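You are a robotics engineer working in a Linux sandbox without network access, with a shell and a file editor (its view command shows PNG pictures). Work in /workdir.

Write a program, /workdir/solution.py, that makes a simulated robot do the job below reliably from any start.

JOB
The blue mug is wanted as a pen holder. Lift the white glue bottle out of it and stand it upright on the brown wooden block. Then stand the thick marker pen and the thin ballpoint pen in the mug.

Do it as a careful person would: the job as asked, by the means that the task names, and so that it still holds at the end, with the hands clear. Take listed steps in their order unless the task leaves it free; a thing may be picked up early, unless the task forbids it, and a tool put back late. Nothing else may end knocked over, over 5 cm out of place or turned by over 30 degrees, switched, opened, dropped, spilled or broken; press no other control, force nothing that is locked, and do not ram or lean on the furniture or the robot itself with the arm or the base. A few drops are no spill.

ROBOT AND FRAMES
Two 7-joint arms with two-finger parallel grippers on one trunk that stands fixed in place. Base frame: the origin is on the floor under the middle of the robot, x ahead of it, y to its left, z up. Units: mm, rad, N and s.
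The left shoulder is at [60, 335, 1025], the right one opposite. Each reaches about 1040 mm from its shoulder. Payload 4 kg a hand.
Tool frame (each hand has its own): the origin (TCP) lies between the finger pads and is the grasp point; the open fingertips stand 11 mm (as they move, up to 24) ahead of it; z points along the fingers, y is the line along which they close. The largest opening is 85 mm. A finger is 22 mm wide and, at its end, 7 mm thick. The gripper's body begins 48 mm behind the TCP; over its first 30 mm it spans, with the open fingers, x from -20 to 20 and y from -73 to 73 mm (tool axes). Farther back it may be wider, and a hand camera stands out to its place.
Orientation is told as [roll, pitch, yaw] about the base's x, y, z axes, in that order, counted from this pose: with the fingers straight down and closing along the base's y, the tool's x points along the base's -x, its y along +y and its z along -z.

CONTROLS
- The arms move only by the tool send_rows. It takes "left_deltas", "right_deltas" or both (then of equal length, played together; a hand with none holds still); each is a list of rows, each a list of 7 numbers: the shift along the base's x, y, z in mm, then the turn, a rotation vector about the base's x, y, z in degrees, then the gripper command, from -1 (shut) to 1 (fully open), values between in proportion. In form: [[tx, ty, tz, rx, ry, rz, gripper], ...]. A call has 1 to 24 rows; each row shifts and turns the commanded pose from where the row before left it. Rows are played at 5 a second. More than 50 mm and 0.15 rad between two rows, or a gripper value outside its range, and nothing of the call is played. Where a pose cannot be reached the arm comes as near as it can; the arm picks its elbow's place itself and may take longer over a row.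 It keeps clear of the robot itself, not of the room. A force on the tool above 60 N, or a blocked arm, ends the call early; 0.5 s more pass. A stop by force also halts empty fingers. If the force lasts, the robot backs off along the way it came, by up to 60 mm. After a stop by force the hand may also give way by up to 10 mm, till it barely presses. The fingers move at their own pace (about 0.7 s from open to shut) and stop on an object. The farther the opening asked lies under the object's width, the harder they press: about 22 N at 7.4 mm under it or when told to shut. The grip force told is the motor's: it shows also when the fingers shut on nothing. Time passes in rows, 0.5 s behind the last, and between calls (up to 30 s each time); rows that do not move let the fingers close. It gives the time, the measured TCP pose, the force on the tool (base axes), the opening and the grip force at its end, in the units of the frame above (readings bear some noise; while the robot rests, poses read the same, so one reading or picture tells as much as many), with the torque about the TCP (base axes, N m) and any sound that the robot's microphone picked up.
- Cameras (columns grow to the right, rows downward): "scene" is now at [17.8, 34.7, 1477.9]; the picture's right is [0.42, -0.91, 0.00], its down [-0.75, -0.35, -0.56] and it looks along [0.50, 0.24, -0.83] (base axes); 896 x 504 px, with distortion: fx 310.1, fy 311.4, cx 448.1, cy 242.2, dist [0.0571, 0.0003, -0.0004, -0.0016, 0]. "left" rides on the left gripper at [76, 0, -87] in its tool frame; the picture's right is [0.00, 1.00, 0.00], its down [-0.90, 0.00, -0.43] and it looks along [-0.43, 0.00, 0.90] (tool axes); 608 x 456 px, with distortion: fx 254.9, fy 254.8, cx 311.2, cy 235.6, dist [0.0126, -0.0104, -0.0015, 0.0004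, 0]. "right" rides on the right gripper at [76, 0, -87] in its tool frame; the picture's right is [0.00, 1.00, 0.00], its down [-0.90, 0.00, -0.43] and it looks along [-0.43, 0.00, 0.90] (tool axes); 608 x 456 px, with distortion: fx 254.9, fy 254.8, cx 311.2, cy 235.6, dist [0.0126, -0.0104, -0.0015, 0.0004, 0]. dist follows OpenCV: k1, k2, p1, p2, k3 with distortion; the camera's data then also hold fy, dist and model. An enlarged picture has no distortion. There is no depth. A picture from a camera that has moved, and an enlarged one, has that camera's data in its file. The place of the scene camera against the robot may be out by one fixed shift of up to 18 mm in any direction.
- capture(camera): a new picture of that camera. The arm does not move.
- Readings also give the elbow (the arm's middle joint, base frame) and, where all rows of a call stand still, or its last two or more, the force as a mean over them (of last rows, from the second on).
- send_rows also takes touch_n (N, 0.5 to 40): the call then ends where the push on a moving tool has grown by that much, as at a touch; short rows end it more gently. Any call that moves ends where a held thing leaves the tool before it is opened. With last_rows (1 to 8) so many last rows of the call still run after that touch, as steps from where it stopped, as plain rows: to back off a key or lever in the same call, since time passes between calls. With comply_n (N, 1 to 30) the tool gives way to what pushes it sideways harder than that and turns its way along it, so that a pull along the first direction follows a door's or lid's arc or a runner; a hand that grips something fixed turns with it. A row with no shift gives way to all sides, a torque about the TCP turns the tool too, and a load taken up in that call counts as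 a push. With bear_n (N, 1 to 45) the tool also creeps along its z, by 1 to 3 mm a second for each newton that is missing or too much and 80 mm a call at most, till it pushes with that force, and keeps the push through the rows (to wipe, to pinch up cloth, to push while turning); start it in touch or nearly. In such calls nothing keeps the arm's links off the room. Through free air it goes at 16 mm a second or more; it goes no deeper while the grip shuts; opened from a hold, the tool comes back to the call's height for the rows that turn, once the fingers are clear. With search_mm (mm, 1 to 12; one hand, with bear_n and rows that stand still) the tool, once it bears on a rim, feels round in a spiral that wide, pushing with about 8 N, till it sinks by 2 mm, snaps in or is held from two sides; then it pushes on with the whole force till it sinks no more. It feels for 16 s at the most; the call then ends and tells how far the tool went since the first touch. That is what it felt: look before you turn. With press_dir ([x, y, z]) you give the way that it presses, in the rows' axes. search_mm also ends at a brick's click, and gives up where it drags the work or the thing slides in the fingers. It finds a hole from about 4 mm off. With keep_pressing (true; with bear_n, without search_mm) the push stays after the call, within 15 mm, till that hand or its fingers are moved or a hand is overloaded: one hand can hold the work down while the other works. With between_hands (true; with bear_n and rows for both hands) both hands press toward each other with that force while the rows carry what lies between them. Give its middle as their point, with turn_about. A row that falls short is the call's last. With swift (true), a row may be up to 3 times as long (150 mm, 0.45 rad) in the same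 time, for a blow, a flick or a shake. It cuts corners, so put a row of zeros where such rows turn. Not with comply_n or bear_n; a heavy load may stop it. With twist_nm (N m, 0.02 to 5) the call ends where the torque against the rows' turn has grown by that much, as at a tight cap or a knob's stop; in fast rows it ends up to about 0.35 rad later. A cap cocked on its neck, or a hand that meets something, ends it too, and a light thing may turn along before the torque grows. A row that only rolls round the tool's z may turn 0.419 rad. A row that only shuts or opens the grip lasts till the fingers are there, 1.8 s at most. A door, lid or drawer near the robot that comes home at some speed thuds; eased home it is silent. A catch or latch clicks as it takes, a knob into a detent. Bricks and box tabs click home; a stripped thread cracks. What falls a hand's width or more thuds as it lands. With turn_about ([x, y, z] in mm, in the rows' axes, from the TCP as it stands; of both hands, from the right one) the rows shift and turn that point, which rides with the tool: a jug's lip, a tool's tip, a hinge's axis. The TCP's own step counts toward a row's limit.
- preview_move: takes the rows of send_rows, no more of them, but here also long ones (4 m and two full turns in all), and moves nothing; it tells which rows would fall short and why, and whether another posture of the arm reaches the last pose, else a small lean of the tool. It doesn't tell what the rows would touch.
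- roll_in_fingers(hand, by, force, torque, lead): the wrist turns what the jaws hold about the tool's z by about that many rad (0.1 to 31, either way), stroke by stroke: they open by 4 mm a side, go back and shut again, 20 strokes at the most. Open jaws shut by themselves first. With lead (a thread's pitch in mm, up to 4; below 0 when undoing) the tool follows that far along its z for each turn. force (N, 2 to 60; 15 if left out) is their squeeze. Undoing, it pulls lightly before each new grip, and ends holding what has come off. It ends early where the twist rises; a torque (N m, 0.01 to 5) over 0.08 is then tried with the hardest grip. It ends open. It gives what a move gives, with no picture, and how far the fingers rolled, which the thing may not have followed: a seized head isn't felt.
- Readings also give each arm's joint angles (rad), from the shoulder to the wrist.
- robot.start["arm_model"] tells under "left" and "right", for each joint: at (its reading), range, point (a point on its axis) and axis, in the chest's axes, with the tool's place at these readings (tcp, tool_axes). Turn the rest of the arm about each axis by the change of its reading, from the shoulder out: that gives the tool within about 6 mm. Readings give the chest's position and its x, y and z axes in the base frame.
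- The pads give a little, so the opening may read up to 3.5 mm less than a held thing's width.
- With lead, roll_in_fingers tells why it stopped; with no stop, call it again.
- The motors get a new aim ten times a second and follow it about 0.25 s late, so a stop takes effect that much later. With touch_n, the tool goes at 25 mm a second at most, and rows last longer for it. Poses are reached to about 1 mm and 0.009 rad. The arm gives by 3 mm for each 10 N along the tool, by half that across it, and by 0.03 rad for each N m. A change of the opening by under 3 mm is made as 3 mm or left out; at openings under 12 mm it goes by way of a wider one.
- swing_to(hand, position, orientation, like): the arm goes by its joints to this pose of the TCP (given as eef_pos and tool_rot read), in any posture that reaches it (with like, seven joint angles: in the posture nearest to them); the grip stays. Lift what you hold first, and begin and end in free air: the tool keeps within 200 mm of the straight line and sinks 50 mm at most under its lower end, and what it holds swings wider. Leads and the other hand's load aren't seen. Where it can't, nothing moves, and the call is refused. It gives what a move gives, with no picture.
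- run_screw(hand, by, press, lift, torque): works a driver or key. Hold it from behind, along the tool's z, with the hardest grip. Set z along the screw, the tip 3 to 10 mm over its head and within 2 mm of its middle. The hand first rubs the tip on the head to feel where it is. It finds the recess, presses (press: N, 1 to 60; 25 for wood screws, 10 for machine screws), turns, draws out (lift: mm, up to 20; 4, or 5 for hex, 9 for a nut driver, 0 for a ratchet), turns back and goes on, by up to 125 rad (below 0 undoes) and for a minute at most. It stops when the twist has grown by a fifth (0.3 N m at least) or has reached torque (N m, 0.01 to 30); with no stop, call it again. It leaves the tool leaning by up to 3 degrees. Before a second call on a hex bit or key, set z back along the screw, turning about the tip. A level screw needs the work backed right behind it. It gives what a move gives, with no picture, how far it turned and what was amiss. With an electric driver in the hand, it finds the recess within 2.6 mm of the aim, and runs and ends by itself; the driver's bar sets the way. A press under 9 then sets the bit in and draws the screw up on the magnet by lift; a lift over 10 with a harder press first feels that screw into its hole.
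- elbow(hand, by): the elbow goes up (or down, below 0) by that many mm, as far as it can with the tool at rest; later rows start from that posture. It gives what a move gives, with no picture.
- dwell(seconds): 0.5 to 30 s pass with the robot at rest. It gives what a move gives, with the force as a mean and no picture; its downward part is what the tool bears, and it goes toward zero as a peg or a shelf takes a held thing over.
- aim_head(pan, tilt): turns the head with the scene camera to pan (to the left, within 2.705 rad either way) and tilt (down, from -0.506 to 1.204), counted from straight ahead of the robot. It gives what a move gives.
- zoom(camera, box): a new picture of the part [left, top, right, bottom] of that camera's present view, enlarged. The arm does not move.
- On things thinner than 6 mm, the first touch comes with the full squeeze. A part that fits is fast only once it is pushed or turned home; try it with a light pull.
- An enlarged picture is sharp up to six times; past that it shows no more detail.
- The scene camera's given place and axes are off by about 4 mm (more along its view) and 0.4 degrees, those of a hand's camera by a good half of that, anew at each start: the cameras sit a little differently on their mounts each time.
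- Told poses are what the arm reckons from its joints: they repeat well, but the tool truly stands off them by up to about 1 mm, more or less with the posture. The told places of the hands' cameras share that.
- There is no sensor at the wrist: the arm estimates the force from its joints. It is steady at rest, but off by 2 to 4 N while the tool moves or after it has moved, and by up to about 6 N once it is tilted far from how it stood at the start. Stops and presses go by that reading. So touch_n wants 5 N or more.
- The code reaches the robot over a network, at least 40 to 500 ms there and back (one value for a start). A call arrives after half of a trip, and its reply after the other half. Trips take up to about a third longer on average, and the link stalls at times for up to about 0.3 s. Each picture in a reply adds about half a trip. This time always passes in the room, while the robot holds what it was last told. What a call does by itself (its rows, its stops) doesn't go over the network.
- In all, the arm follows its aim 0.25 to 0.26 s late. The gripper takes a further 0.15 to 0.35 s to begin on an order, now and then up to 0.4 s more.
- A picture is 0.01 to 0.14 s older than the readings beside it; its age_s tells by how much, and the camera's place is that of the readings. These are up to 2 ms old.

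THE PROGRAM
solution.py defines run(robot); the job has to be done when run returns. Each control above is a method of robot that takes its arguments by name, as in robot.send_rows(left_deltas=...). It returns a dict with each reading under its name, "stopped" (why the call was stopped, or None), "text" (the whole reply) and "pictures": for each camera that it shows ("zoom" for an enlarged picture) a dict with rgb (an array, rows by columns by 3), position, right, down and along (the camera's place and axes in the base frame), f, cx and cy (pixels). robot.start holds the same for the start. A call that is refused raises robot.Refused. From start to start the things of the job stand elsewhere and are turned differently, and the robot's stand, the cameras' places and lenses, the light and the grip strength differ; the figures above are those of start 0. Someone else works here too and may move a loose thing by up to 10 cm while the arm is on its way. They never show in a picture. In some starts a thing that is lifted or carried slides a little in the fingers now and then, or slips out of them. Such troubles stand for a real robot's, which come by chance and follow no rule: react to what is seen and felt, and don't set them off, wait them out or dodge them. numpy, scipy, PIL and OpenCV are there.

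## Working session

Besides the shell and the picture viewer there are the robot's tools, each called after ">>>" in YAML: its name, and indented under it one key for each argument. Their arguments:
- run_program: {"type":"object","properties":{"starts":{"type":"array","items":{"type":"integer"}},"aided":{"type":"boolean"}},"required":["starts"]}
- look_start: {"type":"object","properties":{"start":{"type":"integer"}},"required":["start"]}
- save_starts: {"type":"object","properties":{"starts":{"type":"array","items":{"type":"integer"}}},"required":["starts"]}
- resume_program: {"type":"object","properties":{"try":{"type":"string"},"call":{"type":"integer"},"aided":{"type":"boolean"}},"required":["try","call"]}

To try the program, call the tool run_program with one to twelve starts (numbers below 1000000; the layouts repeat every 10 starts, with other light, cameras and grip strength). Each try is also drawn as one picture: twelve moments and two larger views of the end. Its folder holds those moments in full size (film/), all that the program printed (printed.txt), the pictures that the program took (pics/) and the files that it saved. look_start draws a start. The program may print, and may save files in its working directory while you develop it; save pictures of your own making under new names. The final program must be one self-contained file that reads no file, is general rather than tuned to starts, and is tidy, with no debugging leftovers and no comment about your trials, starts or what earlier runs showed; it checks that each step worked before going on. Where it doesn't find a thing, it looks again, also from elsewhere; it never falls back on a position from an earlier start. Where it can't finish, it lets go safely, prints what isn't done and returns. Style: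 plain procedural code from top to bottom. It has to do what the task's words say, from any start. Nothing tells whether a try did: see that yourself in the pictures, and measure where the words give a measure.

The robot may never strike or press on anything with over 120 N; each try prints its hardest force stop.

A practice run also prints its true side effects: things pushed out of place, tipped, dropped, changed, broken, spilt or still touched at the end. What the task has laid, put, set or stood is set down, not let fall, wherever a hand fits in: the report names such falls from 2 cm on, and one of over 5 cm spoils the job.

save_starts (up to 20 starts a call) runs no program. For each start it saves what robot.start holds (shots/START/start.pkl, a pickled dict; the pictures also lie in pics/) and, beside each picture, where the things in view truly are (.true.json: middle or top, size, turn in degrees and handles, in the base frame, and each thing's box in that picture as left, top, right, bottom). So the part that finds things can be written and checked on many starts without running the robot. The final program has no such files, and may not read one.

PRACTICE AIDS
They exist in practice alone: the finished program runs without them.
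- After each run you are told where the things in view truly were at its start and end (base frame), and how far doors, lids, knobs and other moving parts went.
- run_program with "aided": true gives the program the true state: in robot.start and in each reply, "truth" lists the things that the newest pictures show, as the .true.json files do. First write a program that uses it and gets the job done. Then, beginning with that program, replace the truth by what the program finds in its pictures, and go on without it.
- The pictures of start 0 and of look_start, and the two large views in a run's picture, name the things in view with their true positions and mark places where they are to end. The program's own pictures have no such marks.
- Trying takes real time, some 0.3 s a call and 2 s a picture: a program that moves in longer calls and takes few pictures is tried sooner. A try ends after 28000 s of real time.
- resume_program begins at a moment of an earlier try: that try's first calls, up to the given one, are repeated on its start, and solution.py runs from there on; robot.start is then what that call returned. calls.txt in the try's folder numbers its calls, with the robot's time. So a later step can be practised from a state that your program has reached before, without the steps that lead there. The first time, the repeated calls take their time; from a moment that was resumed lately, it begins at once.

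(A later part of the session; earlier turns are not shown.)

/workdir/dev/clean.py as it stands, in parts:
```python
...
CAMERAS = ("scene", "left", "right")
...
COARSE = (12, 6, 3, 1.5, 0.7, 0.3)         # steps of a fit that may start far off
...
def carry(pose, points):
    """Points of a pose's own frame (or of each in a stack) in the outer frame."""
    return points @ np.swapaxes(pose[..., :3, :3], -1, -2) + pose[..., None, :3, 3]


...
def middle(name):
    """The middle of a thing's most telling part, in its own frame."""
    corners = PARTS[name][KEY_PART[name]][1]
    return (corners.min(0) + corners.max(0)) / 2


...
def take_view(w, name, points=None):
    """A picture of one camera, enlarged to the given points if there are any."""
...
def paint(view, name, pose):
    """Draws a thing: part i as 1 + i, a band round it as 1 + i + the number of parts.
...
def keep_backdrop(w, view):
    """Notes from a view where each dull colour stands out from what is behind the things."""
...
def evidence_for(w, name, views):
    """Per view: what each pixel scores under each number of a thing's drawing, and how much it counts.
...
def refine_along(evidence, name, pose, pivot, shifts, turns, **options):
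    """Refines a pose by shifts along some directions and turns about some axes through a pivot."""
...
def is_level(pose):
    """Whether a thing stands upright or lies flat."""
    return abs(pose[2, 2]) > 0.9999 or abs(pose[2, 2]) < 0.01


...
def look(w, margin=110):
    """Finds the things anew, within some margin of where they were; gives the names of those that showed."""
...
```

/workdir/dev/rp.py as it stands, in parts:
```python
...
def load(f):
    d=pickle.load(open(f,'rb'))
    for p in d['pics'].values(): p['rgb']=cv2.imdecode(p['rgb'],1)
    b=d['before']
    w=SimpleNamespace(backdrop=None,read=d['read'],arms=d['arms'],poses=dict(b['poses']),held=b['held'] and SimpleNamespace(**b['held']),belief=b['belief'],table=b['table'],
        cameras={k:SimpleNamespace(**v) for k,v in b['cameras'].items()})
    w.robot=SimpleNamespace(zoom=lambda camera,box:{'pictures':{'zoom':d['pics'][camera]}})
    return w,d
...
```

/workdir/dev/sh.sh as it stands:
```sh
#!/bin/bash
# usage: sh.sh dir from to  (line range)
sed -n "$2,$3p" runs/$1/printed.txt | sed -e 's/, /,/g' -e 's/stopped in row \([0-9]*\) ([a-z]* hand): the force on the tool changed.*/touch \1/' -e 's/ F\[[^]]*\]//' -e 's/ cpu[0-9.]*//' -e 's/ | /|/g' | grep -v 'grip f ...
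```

```bash
cd /workdir; grep -n "LOOK10" runs/013_start53/printed.txt | cut -c1-400; bash dev/sh.sh 013_start53 38 56; python - <<'E'
import pickle,json,glob
for s in range(10):
    T={}
    for f in glob.glob(f'/workdir/shots/{s}/pics/*.true.json')+glob.glob(f'/workdir/shots/1{s}/pics/*.true.json'):
        T.update({t['name']:t for t in json.load(open(f))['things']})
    print(s,{k:(v['centre'],v['size'],v['yaw']) for k,v in T.items() if 'brush' in k}, list(T))
E
```

```text
58:LOOK10 tb769.3 cpu1.4  | mug m0.86 s2.8 d[0,-2,4] | bot m0.71 s2.5 d[-1,0,5] | blo m0.58 s1.7 d[2,0,4] | mar m0.68 s2.7 @[547, -72, 778] y77 e0 d[-1,0,4] | bal m0.57 s2.6 d[0,1,5]
CLOSE_IN {'marker'} None
  plan right cost4.70 goal[529,-127,791,-105,0,-36] ('right',-1,36,15,20) 
   t90 r n24 [524,-150,946,-88,0,-26] w39.7 q[-0.1,0.5,-0.3,1.6,-0.4,1.0,-1.5]  
   t92 r n3 [529,-127,946,-105,0,-36] w39.7 q[-0.2,0.5,-0.3,1.8,-0.7,0.7,-1.5]  
LOOK8 tb768.1 |mug m0.89 s2.4 d[0,-1,3]|bot m0.67 s1.9 d[0,1,3]|blo m0.49 s1.4 d[0,3,3]|mar m0.64 s2.7 d[0,1,3]|bal m0.66 s2.1 d[0,1,4]
  plan right cost4.86 goal[533,-125,795,-104,0,-36] ('right',-1,36,15,20) 
   t96 r n4 [534,-125,840,-104,0,-36] w39.7 q[-0.2,0.7,-0.4,1.9,-0.7,0.5,-1.3]  
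LOOK9 tb769.5 |mug m0.88 s1.5 d[-1,-2,5]|bot m0.59 s2.2 d[-1,0,5]|blo m0.41 s1.5 d[-2,2,5]|mar m0.55 s2.1 d[-1,0,5]|bal m0.56 s2.3 d[-1,3,5]
  plan right cost4.86 goal[532,-127,796,-104,0,-36] ('right',-1,36,15,20) 
   t102 r n1 [532,-127,841,-104,0,-36] w39.7 q[-0.2,0.7,-0.4,1.9,-0.7,0.5,-1.2]  
   t104 r n9 [532,-126,809,-104,0,-36] w39.7 q[-0.3,0.8,-0.5,1.9,-0.8,0.4,-1.2]  
   t109 r n20 [532,-126,790,-104,0,-36] w40.0 q[-0.3,0.9,-0.5,1.9,-0.8,0.3,-1.1]  
   t111 r n4 [532,-127,795,-104,0,-36] w39.7 q[-0.3,0.8,-0.5,1.9,-0.8,0.4,-1.1]  
   t113 r n1 [532,-127,795,-104,0,-36] w16.7 q[-0.3,0.8,-0.5,1.9,-0.8,0.4,-1.1]  
   t114 r n9 [532,-127,838,-104,0,-36] w0.0 q[-0.2,0.7,-0.4,1.9,-0.7,0.5,-1.2] STOP stopped in row 6 (right hand): the held thing left the tool; the commanded  
The marker has left the fingers.
   t120 r n24 [494,-285,1018,10,0,32] w0.0 q[-0.3,0.0,-0.4,2.1,-0.1,0.5,0.2]  
   t124 r n7 [480,-339,1080,50,0,55] w0.0 q[-0.7,0.2,-0.0,2.0,-1.1,1.2,2.1]  
   t125 r n1 [480,-339,1080,50,0,55] w85.2 q[-0.7,0.2,-0.0,2.0,-1.1,1.2,2.1]  
0 {'scrubbing brush': ([707.0, -210.0, 802.0], [163.0, 63.0, 84.0], 0.0)} ['glue bottle', 'burnishing block', 'marker pen', 'mug', 'ballpoint pen', 'scrubbing brush']
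1 {'scrubbing brush': ([757.0, -210.0, 802.0], [163.0, 63.0, 84.0], 0.0)} ['glue bottle', 'burnishing block', 'marker pen', 'mug', 'ballpoint pen', 'scrubbing brush']
2 {'scrubbing brush': ([757.0, -260.0, 802.0], [163.0, 63.0, 84.0], 0.0)} ['glue bottle', 'burnishing block', 'marker pen', 'mug', 'ballpoint pen', 'scrubbing brush']
3 {'scrubbing brush': ([657.0, -260.0, 802.0], [163.0, 63.0, 84.0], 0.0)} ['glue bottle', 'burnishing block', 'marker pen', 'mug', 'ballpoint pen', 'scrubbing brush']
4 {'scrubbing brush': ([657.0, -310.0, 802.0], [163.0, 63.0, 84.0], 0.0)} ['glue bottle', 'burnishing block', 'marker pen', 'mug', 'ballpoint pen', 'scrubbing brush']
5 {} ['glue bottle', 'burnishing block', 'marker pen', 'mug', 'ballpoint pen']
6 {'scrubbing brush': ([707.0, -310.0, 802.0], [163.0, 63.0, 84.0], 0.0)} ['glue bottle', 'burnishing block', 'marker pen', 'mug', 'ballpoint pen', 'scrubbing brush']
7 {'scrubbing brush': ([707.0, -310.0, 802.0], [163.0, 63.0, 84.0], 0.0)} ['glue bottle', 'burnishing block', 'marker pen', 'mug', 'ballpoint pen', 'scrubbing brush']
8 {'scrubbing brush': ([757.0, -210.0, 802.0], [163.0, 63.0, 84.0], 0.0)} ['glue bottle', 'burnishing block', 'marker pen', 'mug', 'ballpoint pen', 'scrubbing brush']
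9 {'scrubbing brush': ([707.0, -260.0, 802.0], [163.0, 63.0, 84.0], 0.0)} ['glue bottle', 'burnishing block', 'marker pen', 'mug', 'ballpoint pen', 'scrubbing brush']
```

```bash
cd /workdir; for r in 50 53 55 59; do grep -o "LOOK[0-9]* tb[0-9.]*" runs/013_start$r/printed.txt | sed 's/LOOK[0-9]* tb7//' | tr '\n' ' '; echo; done; bash dev/sh.sh 013_start53 1 38 | grep LOOK; python dev/sc.py 013_start53 block 7 8
```

```text
66.6 64.2 64.3 64.3 64.3 64.2 63.4 65.9 65.8 65.6 65.5 65.4 65.4 65.2 65.1 65.0 64.8 64.9 65.0 65.0 65.0 65.0 65.0 65.0 65.0 
64.4 64.4 64.2 64.2 64.2 64.2 64.0 68.1 69.5 69.3 65.8 66.2 66.2 66.0 65.7 65.7 65.6 65.5 65.5 65.4 65.4 66.2 66.2 
64.1 64.2 64.2 64.2 64.2 64.2 63.8 66.7 65.0 64.9 64.9 64.3 64.2 64.1 64.9 64.9 65.1 65.3 66.1 66.0 
65.1 64.3 65.1 65.5 65.5 65.5 65.1 65.3 65.4 65.4 65.4 65.4 65.4 65.4 65.2 65.9 65.9 65.9 65.9 65.9 65.2 65.2 
LOOK1 tb764.4 |mug m0.93 s2.2 d[0,-4,-1]|bot m0.83 s2.0 @[720,68,859] y84 e90 d[0,-2,0]|blo m0.80 s2.4 @[715,-98,764] y88 e90 d[0,-2,-1]|mar m0.72 s2.6 @[558,-77,773] y60 e0 d[-3,-3,-1]|bal m0.67 s2.7 @[618,-91,769] y-90 e0 d[-2,-
LOOK2 tb764.4 |mug m0.90 s1.8 d[0,-2,-1]|bot m0.70 s1.8 d[-1,-1,0]|blo m0.76 s1.8 d[-1,0,-1]|mar m0.74 s0.8 d[-3,-2,-1]|bal m0.62 s1.2 d[-1,1,0]
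LOOK3 tb764.2 |mug m0.90 s2.0 d[-1,-2,-1]|bot held m0.69 s1.2 @[719,68,972] y93 e90 d[-1,-1,0]|blo m0.70 s2.2 d[-1,1,-1]|mar m0.74 s1.2 d[-3,-1,-1]|bal m0.58 s1.4 d[-2,2,0]
LOOK4 tb764.2 |mug m0.90 s2.0 d[-1,-1,-1]|bot held m0.76 s0.8 @[713,-96,970] y85 e90 d[-2,-1,-2]|blo m0.70 s1.2 d[-1,0,-1]|mar m0.74 s1.0 d[-3,-1,-1]|bal m0.63 s1.6 d[-2,-1,0]
LOOK5 tb764.2 |mug m0.90 s1.5 d[-1,-1,-1]|bot held m0.82 s0.9 @[714,-96,909] y85 e90 d[-2,-1,-1]|blo m0.65 s1.1 d[-1,1,-1]|mar m0.75 s0.8 d[-3,-1,-1]|bal m0.65 s1.0 d[-2,0,0]
LOOK6 tb764.2 |mug m0.91 s1.4 d[-1,-1,-1]|bot held m0.82 s0.9 @[714,-95,874] y85 e90 d[-2,0,-1]|blo m0.62 s1.0 d[-1,0,-1]|mar m0.75 s0.8 d[-3,-1,-1]|bal m0.68 s1.1 d[-2,1,0]
LOOK7 tb764.0 |mug m0.91 s2.5 d[-1,-2,-1]|bot m0.75 s2.2 d[-2,-1,-1]|blo m0.64 s1.5 d[0,0,-1]|mar m0.71 s2.6 d[-3,-1,-1]|bal m0.67 s2.6 d[-2,-1,-1]
7 scene m0.36 s0.71 merit0.04
7 left m0.61 s0.67 merit0.21
7 right m0.81 s0.67 merit0.34
8 scene m-0.11 s0.64 merit-0.26
8 left m0.53 s0.66 merit0.15
8 right m0.46 s0.83 merit0.13
```

View /workdir/my/a.png

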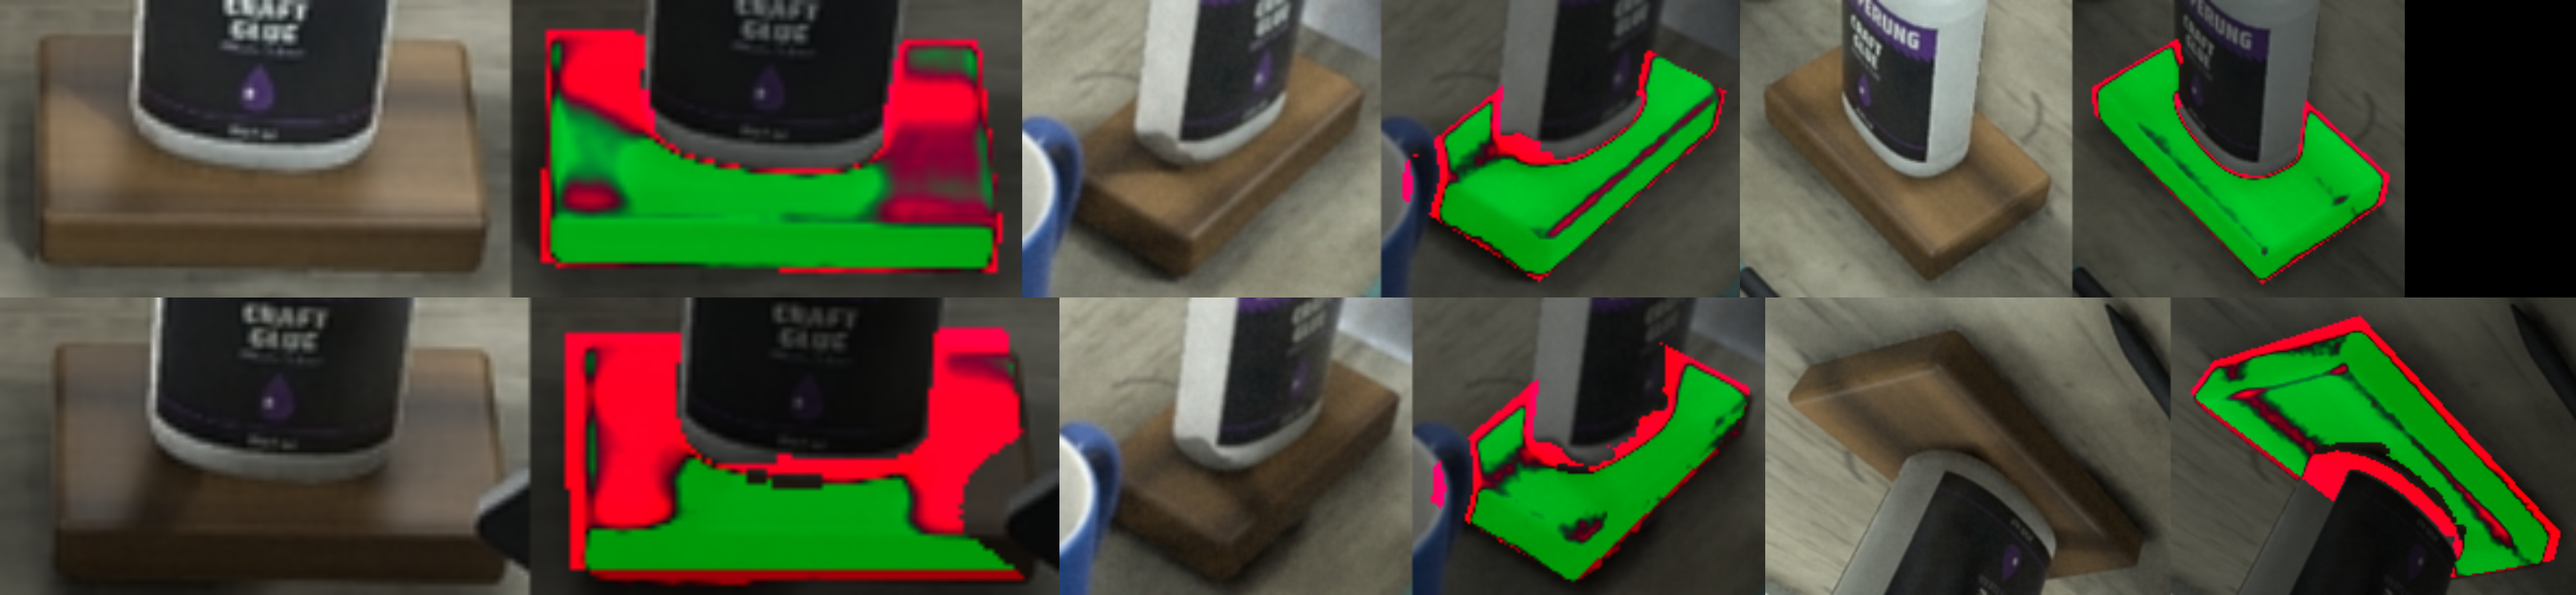

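```bash
cd /workdir; cat > dev/rays.py <<'E'
exec(open('dev/rp.py').read())
run=sys.argv[1]
w0,d0=load(f'runs/{run}/look01.pkl'); look(w0); keep_backdrop(w0,w0.views[0])
wl,_=load(sorted(glob.glob(f'runs/{run}/look*.pkl'))[-1])
print('final',wl.belief[0])
for k in sys.argv[2:]:
    w,d=load(f'runs/{run}/look{int(k):02d}.pkl'); w.backdrop=w0.backdrop
    print(k,'belief',w.belief[0],'sd',np.sqrt(np.diag(np.linalg.inv(w.belief[1].T@w.belief[1])))[[0,1,2,6,7,8,12,13,14,18]])
    views=[take_view(w,c) for c in CAMERAS]
    for name in w.poses:
        if w.held and w.held.name==name or not is_level(w.poses[name]): continue
        c=carry(w.poses[name],middle(name)[None])[0]; s=''
        for e in evidence_for(w,name,views):
            fit=refine_along([e],name,w.poses[name],c,e[0].eye[:3,:2].T,[],steps=COARSE)
            s+=f" | {e[0].camera} m{fit.match:.2f} s{fit.shown:.2f} {(fit.pose-w.poses[name])[:3,3]}"
        print('  ',name[:3],s)
E
python dev/rays.py 013_start53 7 8 9
cat > dev/hist.py <<'E'
exec(open('dev/rp.py').read())
for run in sys.argv[1:]:
  B={c:[] for c in CAMERAS}; W={c:[] for c in CAMERAS}
  for f in sorted(glob.glob(f'runs/{run}/look*.pkl'))[2::3]:
    w,d=load(f); w.poses=d['after']
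    for c in CAMERAS:
        v=take_view(w,c); other=np.zeros(v.free.shape,bool)
        for n in w.poses:
            dr,win=paint(v,n,w.poses[n])
            if n!='block': other[win]|=dr>0
            else: m=np.zeros(v.free.shape,np.uint8); m[win]=dr==1; band=np.zeros(v.free.shape,bool); band[win]=dr==2
        t=(v.tone-w.cameras[c].wood)
        B[c].append(t[(cv2.erode(m,np.ones((5,5),np.uint8))>0)&v.free&~other]); W[c].append(t[band&(cv2.dilate(m,np.ones((7,7),np.uint8))==0)&v.free&~other])
  for c in CAMERAS:
    b,wd=np.vstack(B[c]),np.vstack(W[c]); q=lambda x,p: np.percentile(x,p)*100
    print(run,c,'block r-b',q(b[:,0]-b[:,1],[3,10,50]),'r',q(b[:,0],[3,10,50]),'| wood r-b',q(wd[:,0]-wd[:,1],[50,90,97]),'r',q(wd[:,0],[50,90,97]))
E
python dev/hist.py 013_start53 013_start50 013_start55 013_start59
```

```text
final [ -6.8 -17.   11.2   0.1  -0.1   0.3   1.2   2.6   1.    0.2  -0.3  -0.3  -2.1  -4.6   2.6  -0.1   0.1  -0.2 766.2]
7 belief [ -5.1 -13.4   4.4   0.2  -0.1   0.1   0.2   0.6  -0.   -0.1  -0.   -0.1  -0.6   0.4  -0.4  -0.   -0.1  -0.1 764.2] sd [5.  5.6 5.2 1.7 1.7 1.9 1.8 1.8 1.9 2.4]
   mug  | scene m0.89 s1.00 [-0.2 -0.3 -0.2] | left m0.91 s1.00 [-0.5 -1.2  0.3] | right m0.91 s1.00 [ 0.2 -0.2  0. ]
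   bot  | scene m0.75 s0.99 [-0.5  0.4 -0.5] | left m0.74 s1.00 [ 0.5 -0.1  0.2] | right m0.79 s1.00 [-0.1 -0.8 -0.4]
   blo  | scene m0.36 s0.71 [ 0.3 -1.5  0.3] | left m0.62 s0.67 [ 0.5 -0.1  0.2] | right m0.82 s0.67 [0.2 0.2 0.1]
   mar  | scene m0.78 s1.00 [-0.  -0.4 -0. ] | left m0.64 s1.00 [ 0.8  1.4 -0.3] | right m0.75 s1.00 [0. 0. 0.]
   bal  | scene m0.67 s1.00 [ 0.2 -0.   0.2] | left m0.68 s1.00 [-0.1 -0.8  0.3] | right m0.72 s1.00 [0. 0. 0.]
8 belief [ -5.1 -13.5   4.2   0.2  -0.1   0.2   0.3   0.6  -0.   -0.2  -0.   -0.1  -0.6   0.4  -0.5  -0.1  -0.1  -0.1 764. ] sd [4.9 5.5 4.7 1.7 1.7 1.8 1.7 1.8 1.8 2.3]
   mug  | scene m0.90 s1.00 [0.  0.3 0. ] | left m0.92 s1.00 [ 0.  -0.7  0.3] | right m0.89 s0.94 [3.7 3.6 8.3]
   bot  | scene m0.70 s1.00 [0.3 0.4 0.3] | left m0.72 s1.00 [ 0.2 -0.3  0.2] | right m0.64 s0.99 [2.  3.  6.3]
   blo  | scene m0.15 s0.48 [ -1.1 -27.   -1.2] | left m0.58 s0.69 [-1.5 -0.5 -0.3] | right m0.57 s0.81 [1.  4.1 7.9]
   mar  | scene m0.71 s1.00 [-0.3 -0.3 -0.3] | left m0.64 s1.00 [ 0.1  1.  -0.4] | right m0.60 s1.00 [3.7 3.6 8.3]
   bal  | scene m0.61 s0.94 [ 0.2 -0.   0.2] | left m0.57 s1.00 [-0.5  1.2 -0.7] | right m0.63 s1.00 [2.9 3.4 7.5]
9 belief [ -5.9 -16.9   5.5   0.2  -0.1   0.2  -0.6  -0.4  -1.    0.   -0.1  -0.2  -0.2  -2.1  -0.9   0.1  -0.1  -0.1 768.1] sd [4.8 5.2 4.4 1.7 1.4 1.7 1.4 1.4 1.8 1.5]
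   mug  | scene m0.89 s1.00 [0.3 0.7 0.3] | left m0.91 s1.00 [-0.2 -0.2  0. ] | right m0.90 s0.16 [-2.   1.5  1.7]
   bot  | scene m0.74 s0.99 [-0.5  0.7 -0.5] | left m0.74 s1.00 [ 0.1  0.4 -0.1] | right m0.46 s0.72 [ 4.7  4.7 10.5]
   blo  | scene m0.11 s0.73 [ 0.7 -1.5  0.7] | left m0.67 s0.66 [ 0.5 -1.3  0.7] | right m0.45 s0.95 [-0.1 -0.3 -0.6]
   mar  | scene m0.73 s0.78 [-0.7 -2.2 -0.7] | left m0.58 s1.00 [-0.4  0.5 -0.3] | right m0.49 s0.98 [-0.7 -0.1 -0.5]
   bal  | scene m0.59 s0.82 [-0.5 -1.  -0.5] | left m0.58 s1.00 [ 0.1  0.9 -0.3] | right m0.62 s0.99 [-0.4 -0.  -0.3]Traceback (most recent call last):
  File "/workdir/dev/hist.py", line 16, in <module>
    print(run,c,'block r-b',q(b[:,0]-b[:,1],[3,10,50]),'r',q(b[:,0],[3,10,50]),'| wood r-b',q(wd[:,0]-wd[:,1],[50,90,97]),'r',q(wd[:,0],[50,90,97]))
                                                                                            ~^^^^^^^^^^^^^^^^^^^^^^^^^^^^
  File "/workdir/dev/hist.py", line 15, in <lambda>
    b,wd=np.vstack(B[c]),np.vstack(W[c]); q=lambda x,p: np.percentile(x,p)*100
                                                        ~~~~~~~~~~~~~^^^^^
    return _quantile_unchecked(
        a, q, axis, out, overwrite_input, method, keepdims, weights)
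    return _ureduce(a,
                    func=_quantile_ureduce_func,
    ...<5 lines>...
                    overwrite_input=overwrite_input,
                    method=method)
    r = func(a, **kwargs)
    result = _quantile(arr,
                       quantiles=q,
    ...<2 lines>...
                       out=out,
                       weights=wgt)
    slices_having_nans = np.isnan(arr[-1, ...])
                                  ~~~^^^^^^^^^
IndexError: index -1 is out of bounds for axis 0 with size 0
```

```bash
cd /workdir; sed -i 's/cv2.dilate(m,np.ones((7,7),np.uint8))==0/cv2.dilate(m,np.ones((3,3),np.uint8))==0/' dev/hist.py; python dev/hist.py 013_start53 013_start50 013_start55 013_start59 012_start41 2>&1 | tail -15
```

```text
013_start53 scene block r-b [ 6.2 12.7 27.5] r [ 6.7  9.2 14.1] | wood r-b [-0.3  6.  26.1] r [-0.   3.3 11.8]
013_start53 left block r-b [10.8 18.3 34.3] r [ 8.2 11.4 16.4] | wood r-b [ 0.9  6.5 13. ] r [0.3 2.9 6.3]
013_start53 right block r-b [21.6 28.4 39.6] r [12.  14.9 17.9] | wood r-b [0.2 5.1 8.7] r [-0.1  2.2  4.6]
013_start50 scene block r-b [21.3 25.7 38.2] r [12.5 14.  18.1] | wood r-b [ 2.3  6.6 11.6] r [0.7 3.1 4.6]
013_start50 left block r-b [21.7 28.8 40.7] r [12.6 15.3 19. ] | wood r-b [ 2.5 14.1 36.1] r [ 1.   6.2 15.3]
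013_start50 right block r-b [25.  29.4 41.1] r [13.3 15.2 18.4] | wood r-b [ 2.2  8.9 13.8] r [0.2 3.5 5.4]
013_start55 scene block r-b [23.1 30.5 41.5] r [13.3 14.5 18.6] | wood r-b [ 2.3  7.2 10.3] r [0.5 3.3 5.3]
013_start55 left block r-b [24.4 31.3 43.1] r [13.7 16.1 19.1] | wood r-b [ 1.7  9.3 14.3] r [0.3 4.2 6.7]
013_start55 right block r-b [29.1 36.1 43.2] r [14.6 16.4 18.7] | wood r-b [ 1.   6.3 23.3] r [-0.   2.9 10.1]
013_start59 scene block r-b [-7.3 17.3 31.4] r [ 0.6 11.5 16.4] | wood r-b [0.4 3.3 4.3] r [0.3 1.7 2.4]
013_start59 left block r-b [-71.  -42.   41.5] r [-23.6 -10.   19.1] | wood r-b [0.5 4.  6. ] r [0.2 2.2 3.4]
013_start59 right block r-b [19.9 28.  40. ] r [11.4 15.1 18.7] | wood r-b [1.5 4.3 8.8] r [0.7 2.1 3.7]
012_start41 scene block r-b [25.  27.7 37. ] r [13.8 14.9 17.6] | wood r-b [0.4 3.  5.1] r [0.  1.7 2.8]
012_start41 left block r-b [-12.7  33.   43.4] r [-3.9 16.3 19.7] | wood r-b [0.1 5.1 6.4] r [-0.1  2.9  3.8]
012_start41 right block r-b [28.8 33.4 42.7] r [14.6 16.  19.2] | wood r-b [0.8 4.  6.7] r [-0.   1.8  3.2]
```

```bash
cd /workdir; cat dev/build.sh; cat dev/p1_shapes.py; cat dev/log.py
```

```text
#!/bin/bash
cd /workdir
python - "$1" <<'PY'
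import sys
parts=[open(f'dev/{n}.py').read().strip('\n') for n in ('p1_shapes','p2_vision','p3_motion','p4_task')]
s='\n\n\n'.join(parts)+'\n'
open('dev/clean.py','w').write(s)
open('solution.py','w').write(s+(open('dev/log.py').read() if sys.argv[1]=='log' else ''))
PY
python -m py_compile solution.py && wc -l solution.py
"""Stands the glue bottle on the wooden block, then the marker and the ballpoint pen in the mug.

A hand that is not working waits at a post from which its camera watches the bench. Each thing
is found by fitting its coloured shape to the pictures of all three cameras, and every move is
checked against these shapes. Units are mm and degrees. A tool pose is (x, y, z, heading, roll,
tilt): tilt 0 points the fingers down, a positive tilt raises them toward the heading, camera on top.
"""
import itertools
from functools import lru_cache
from types import SimpleNamespace

import cv2
import numpy as np
from scipy.optimize import least_squares
from scipy.spatial import ConvexHull
from scipy.spatial.transform import Rotation

HANDS = ("left", "right")
CAMERAS = ("scene", "left", "right")
PENS = ("marker", "ballpoint")
UP = np.array([0.0, 0.0, 1.0])

ZONE_X, ZONE_Y = (400, 1080), (-420, 420)  # what the arms can reach of the bench
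ZONE_MIDDLE = np.array([740, 0, 780])
CLUTTER_HEIGHT = 90                        # assumed for whatever else covers the wood

POST = (480, 340, 1080, -50, 0, 55)        # poses of the left hand; the right one's are mirror images
LOOKOUTS = [(660, 130, 1090, -25, 0, 25), (760, 330, 1080, -65, 0, 45), (520, 120, 1120, -30, 0, 10)]
COARSE = (12, 6, 3, 1.5, 0.7, 0.3)         # steps of a fit that may start far off
CHANCE = 0.3                               # a shape matches this well by chance
OPEN = 85
HEADROOM = 25                              # under the hand and its load on the way
TOO_COSTLY = 7                             # a plan of this cost is too tight or too far to reach

MUG_HEIGHT, MUG_FLOOR, MUG_BORE = 95, 7, 35.5
BLOCK_HEIGHT = 22
CAP_HEIGHT, CAP_WIDTH = 133, 29            # of the lower edge of the bottle's cap
LENGTH = {"bottle": 175, "marker": 135, "ballpoint": 118}
LYING_WIDTH = {"bottle": 66, "marker": 17.5, "ballpoint": 9}
LYING_HEIGHT = {"bottle": 21, "marker": 9, "ballpoint": 4.5}  # of the axis
GRIP_INSET = {"bottle": 85, "marker": 13, "ballpoint": 8}     # from the end that is to be on top
TARGET = {"bottle": "block", "marker": "mug", "ballpoint": "mug"}


# ---------------------------------------------------------------- frames and shapes

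def frame(position=(0, 0, 0), rotation=np.eye(3)):
    """A 4 x 4 pose, or a stack of them."""
    shape = np.broadcast_shapes(np.shape(position)[:-1], np.shape(rotation)[:-2])
    result = np.tile(np.eye(4), shape + (1, 1))
    result[..., :3, :3] = rotation
    result[..., :3, 3] = position
    return result


def carry(pose, points):
    """Points of a pose's own frame (or of each in a stack) in the outer frame."""
    return points @ np.swapaxes(pose[..., :3, :3], -1, -2) + pose[..., None, :3, 3]


def within(pose, points):
    """Points of the outer frame in a pose's own frame."""
    return (points - pose[:3, 3]) @ pose[:3, :3]


def on_axis(pose, station):
    return pose[..., :3, 3] + station * pose[..., :3, 2]


def turned_about(pivot, rotation_vector):
    turn = Rotation.from_rotvec(rotation_vector).as_matrix()
    return frame(pivot - turn @ pivot, turn)


def unit(vector):
    return vector / np.linalg.norm(vector, axis=-1, keepdims=True)


def bearing(vector):
    return np.degrees(np.arctan2(vector[..., 1], vector[..., 0]))


def nearest_turn(angle, reference):
    return reference + (angle - reference + 180) % 360 - 180


def box(xs, ys, zs):
    return np.array(list(itertools.product(xs, ys, zs)), float)


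def turned(*rings, sides=16):
    """Corners of a solid round z, from rings of (z, radius) or (z, radius in x, radius in y)."""
    angles = np.arange(sides) * 2 * np.pi / sides
    return np.array([(r[1] * np.cos(a), r[-1] * np.sin(a), r[0]) for r in rings for a in angles])


def handle_parts():
    line = [(38, 78), (55, 81), (68, 70), (72, 56), (66, 40), (54, 25), (38, 17)]
    ball = np.vstack([np.diag([3.5, 6.5, 3.5]), -np.diag([3.5, 6.5, 3.5]), box((-2, 2), (-4, 4), (-2, 2))])
    return [("blue", np.vstack([ball + (a[0], 0, a[1]), ball + (b[0], 0, b[1])]))
            for a, b in zip(line, line[1:])]


# Each thing as convex parts with their colours; z runs up from the foot, or along a pen.
PARTS = {
    "mug": [("blue", turned((0, 36), (4, 38.5), (MUG_HEIGHT, 38.5), sides=24)),
            ("any", turned((MUG_HEIGHT - 0.1, 38.5), (MUG_HEIGHT, 38.5), sides=24))] + handle_parts(),
    "bottle": [("label", turned((0, 30, 18), (4, 33, 21), (92, 33, 21))),
               ("label", turned((92, 33, 21), (100, 33, 21), (133, 13))),
               ("purple", turned((133, 14.3), (151, 14.3))),
               ("purple", turned((151, 7), (175, 3)))],
    "block": [("brown", np.vstack([box((-60, 60), (-35, 35), (2, 19)),
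                                   box((-57, 57), (-32, 32), (0, BLOCK_HEIGHT))]))],
    "marker": [("black", turned((0, 8.3), (8, 8.3))),
               ("white", turned((8, 8.6), (87, 8.6))),
               ("black", turned((87, 9), (135, 9)))],
    "ballpoint": [("teal or black", turned((0, 4.1), (35, 4.1), sides=8)),
                  ("teal", turned((35, 4.1), (71, 4.1), sides=8)),
                  ("black", turned((71, 4.7), (104, 4.7), (118, 1), sides=8))],
}
KEY_PART = {"mug": 0, "bottle": 2, "block": 0, "marker": 1, "ballpoint": 1}  # the most telling one
WEIGHT = {"purple": 3, "teal": 2, "label": 0.35, "any": 0}                   # of a colour, if not 1


def middle(name):
    """The middle of a thing's most telling part, in its own frame."""
    corners = PARTS[name][KEY_PART[name]][1]
    return (corners.min(0) + corners.max(0)) / 2


def fingertip(opening):
    """How far the fingertips stand ahead of the TCP."""
    return np.sqrt(57.15 ** 2 - (opening / 2 - 5.7) ** 2) - 33


def hand_parts(opening):
    """The hand as (convex part, room to leave round it), in the tool frame; fingers first."""
    half, tip = opening / 2, fingertip(opening)
    finger = np.vstack([box((-11, 11), (half, half + 7), (tip - 38, tip)),
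                        box((-8, 8), (half + 13,), (tip - 42, tip - 7))])
    linkage = np.vstack([box((-14, 14), (half + 1, half + 29), (tip - 42,)),
                         box((-19, 19), (half + 1,), (tip - 50,)),
                         box((-19, 19), (60 + half / 6,), (-58 - 0.6 * half, -70 - 0.6 * half)),
                         box((-19, 19), (7, 38), (-85,))])
    mirror = np.array([1, -1, 1])
    return [(finger, 0), (finger * mirror, 0), (linkage, 2), (linkage * mirror, 2),
            (box((-20, 20), (-22, 22), (-100, -48)), 2),
            (box((-54, -20), (-16, 16), (-122, -80)), 5),
            (box((68, 106), (-15, 15), (-117, -80)), 5),
            (box((36, 75), (-46, 46), (-163, -134)), 6),
            (turned((-98, 38), (-260, 38), sides=8), 6),
            (turned((-250, 52), (-358, 52), sides=8), 10)]


def skin(corners, spacing):
    """Points spread along the edges of a convex part."""
    edges = {tuple(sorted(pair)) for face in ConvexHull(corners).simplices
             for pair in itertools.combinations(face, 2)}
    points = np.vstack([corners] + [
        np.linspace(corners[a], corners[b], 2 + int(np.linalg.norm(corners[a] - corners[b]) / spacing))
        for a, b in sorted(edges)])
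    return points[np.unique(np.round(points / spacing), axis=0, return_index=True)[1]]


@lru_cache(maxsize=None)
def hand_skin(opening):
    """Points on the hand, the room to leave round each, and which of them are on the fingers."""
    parts = [(skin(corners, 7 + 2.2 * room), room) for corners, room in hand_parts(opening)]
    rooms = np.concatenate([np.full(len(points), room) for points, room in parts])
    return np.vstack([points for points, _ in parts]), rooms, rooms == 0


@lru_cache(maxsize=None)
def thing_skin(name):
    spacing = {"bottle": 14, "marker": 7, "ballpoint": 4}[name]
    return np.vstack([skin(corners, spacing) for _, corners in PARTS[name]])


@lru_cache(maxsize=None)
def thing_faces(name):
    """The planes that bound each part of a thing, and the corners of a box round all of it."""
    corners = np.vstack([part for _, part in PARTS[name]])
    faces = [np.unique(ConvexHull(part).equations.round(3), axis=0) for _, part in PARTS[name]]
    return faces, corners.min(0), corners.max(0)


def gap_to(name, pose, points, far=40.0):
    """How far each point is from a thing (below 0: inside it), up to `far`."""
    faces, low, high = thing_faces(name)
    local = within(pose, points)
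    near = np.all((local > low - far) & (local < high + far), axis=-1)
    local = local[near]
    found = np.min([(local @ planes[:, :3].T + planes[:, 3]).max(1) for planes in faces], axis=0)
    if name == "mug":
        found = np.maximum(found, MUG_BORE - np.hypot(local[:, 0], local[:, 1]))
    gaps = np.full(near.shape, far)
    gaps[near] = np.minimum(found, far)
    return gaps


def displacement(name, before, after):
    """How far a thing has moved between two poses; a long thing's spin does not count."""
    marks = np.array([[0, 0, 0], [0, 0, LENGTH[name]] if name in LENGTH else [30, 0, 0]], float)
    return np.linalg.norm(carry(after, marks) - carry(before, marks), axis=1).max()




# ======== DEV LOGGING (not part of the final program)
import time as _time, pickle as _pickle
np.set_printoptions(precision=1, suppress=True, linewidth=200)
_NM={'mug':'mug','bottle':'glue bottle','block':'burnishing block','marker':'marker pen','ballpoint':'ballpoint pen'}
_D=SimpleNamespace(n=0,truth={},rgb={},t0=_time.time(),fits={})
class _R:
    def __init__(s,r): s.r=r; s.start=r.start; s.Refused=r.Refused
    def __getattr__(s,k):
        f=getattr(s.r,k)
        def g(**kw):
            r=f(**kw)
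            if k=='zoom':
                _D.rgb[kw['camera']]=r['pictures']['zoom']
                _D.truth.update({t['name']:t for t in r.get('truth') or []})
            elif k=='send_rows':
                h='left' if 'left_deltas' in kw else 'right'; w=_D.w; old=w.read; w.read=r; p=tool_pose(w,h); w.read=old
                ex={a:b for a,b in r.items() if a not in('text','truth','pictures','t','chest position','chest axes','head pan, tilt','stopped') and not a.startswith(('left_','right_','left joints','right joints','stopped')) and b is not None}
                print(f"   t{r['t']:.0f} {h[0]} n{len(kw[h+'_deltas'])} {p.round(0).astype(int).tolist()} w{r[h+'_grip_width']} F{r[h+'_ft_force']} q{np.round(r[h+'_joint angles'],1).tolist()}",('STOP '+r['stopped'][:75]) if r['stopped'] else '',str(ex)[:200] if ex else '')
            elif k=='elbow': print('   elbow',kw,np.round(r[kw['hand']+'_joint angles'],1).tolist(),r['stopped'])
            elif k=='preview_move' and 'every row is in reach' not in r['text']: print('   PREVIEW',r['text'][:300].replace('\n',' '))
            return r
        return g
_set_up=set_up
def set_up(robot):
    _D.w=_set_up(_R(robot)); return _D.w
def _overlay(w,view):
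    im=_D.rgb[view.camera]['rgb'][...,::-1].copy(); im[~view.free]=im[~view.free]//4*3+np.uint8([0,0,50])
    for n,p in w.poses.items():
        for _,c in PARTS[n]:
            px,d=project(view,carry(p,c))
            if d.min()>15: cv2.polylines(im,[outline(px)],True,(0,255,0),1,cv2.LINE_AA,shift=4)
    return cv2.resize(im,(int(im.shape[1]*456/im.shape[0]),456))
_look=look
def look(w,whole=110):
    _D.truth={}; t0=_time.process_time()
    before=dict(poses=dict(w.poses),held=w.held and dict(vars(w.held)),belief=w.belief,table=w.table,cameras={k:dict(vars(v)) for k,v in w.cameras.items()})
    seen=_look(w,whole); _D.n+=1; s=''
    for n in PARTS:
        if n not in w.poses: s+=f' {n[:3]}:NONE'; continue
        p=w.poses[n]; fit=judge(evidence_for(w,n,w.views),n,p); c=on_axis(p,LENGTH[n]/2) if n in LENGTH else p[:3,3]
        s+=f" | {n[:3]}{'' if n in seen else ' held' if w.held and w.held.name==n else ' UNSEEN'} m{fit.match:.2f} s{fit.shown:.1f}"
        old=before['poses'].get(n)
        if old is None or displacement(n,old,p)>6: s+=f" @{c.round().astype(int).tolist()} y{bearing(p[:3,2] if n in PENS else p[:3,0]):.0f} e{np.degrees(np.arcsin(np.clip(p[2,2],-1,1))):.0f}"
        t=_D.truth.get(_NM[n])
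        if t:
            if n=='mug': c=carry(p,np.array([[19.,0,47]]))[0]
            if n=='block': c=c+11*UP
            s+=f" d{(c-t['centre']).round().astype(int).tolist()}".replace(', ',',')
    print(f"LOOK{_D.n} tb{w.table:.1f} cpu{_time.process_time()-t0:.1f}",s)
    if w.held: print('   grip foot',on_axis(w.held.grip,w.held.foot),'top',on_axis(w.held.grip,LENGTH[w.held.name]-w.held.foot),'axis',(w.held.grip[:3,2]*57.3))
    cv2.imwrite(f'look{_D.n:02d}.jpg',np.hstack([_overlay(w,v) for v in w.views]),[1,80])
    _pickle.dump(dict(before=before,after=dict(w.poses),read={k:v for k,v in w.read.items() if k!='pictures'},arms=w.arms,truth=_D.truth,whole=whole,
        pics={k:dict(v,rgb=cv2.imencode('.png',v['rgb'])[1]) for k,v in _D.rgb.items()}),open(f'look{_D.n:02d}.pkl','wb'))
    return seen
_fb=find_bench
def find_bench(w,views):
    r=_fb(w,views); print('BENCH',r,w.table)
    _pickle.dump(dict(before=dict(poses={},held=None,belief=None,table=0,cameras={k:dict(vars(v),error=np.eye(4),wood=np.float32([0.03,-0.12,5])) for k,v in w.cameras.items()}),read={k:v for k,v in w.read.items() if k!='pictures'},arms=w.arms,truth=_D.truth,
        pics={k:dict(v,rgb=cv2.imencode('.png',v['rgb'])[1]) for k,v in _D.rgb.items()}),open(f'look00.pkl','wb'))
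    return r
_close_in=close_in
def close_in(w,needed,planner):
    def pl(previous):
        t0=_time.process_time()
        for o in planner(previous):
            print(f"  plan {o.hand} cost{o.cost:.2f} goal{o.goal.round().astype(int).tolist()}",getattr(o,'key',''),getattr(o,'numbers',''),f'cpu{_time.process_time()-t0:.1f}'); yield o
    print('CLOSE_IN',needed,w.held and w.held.name)
    r=_close_in(w,needed,pl)
    if r is None: print('  NO PLAN')
    return r
_run=run
def run(robot):
    _run(robot); print('real',round(_time.time()-_D.t0),'cpu',round(_time.process_time()))
```

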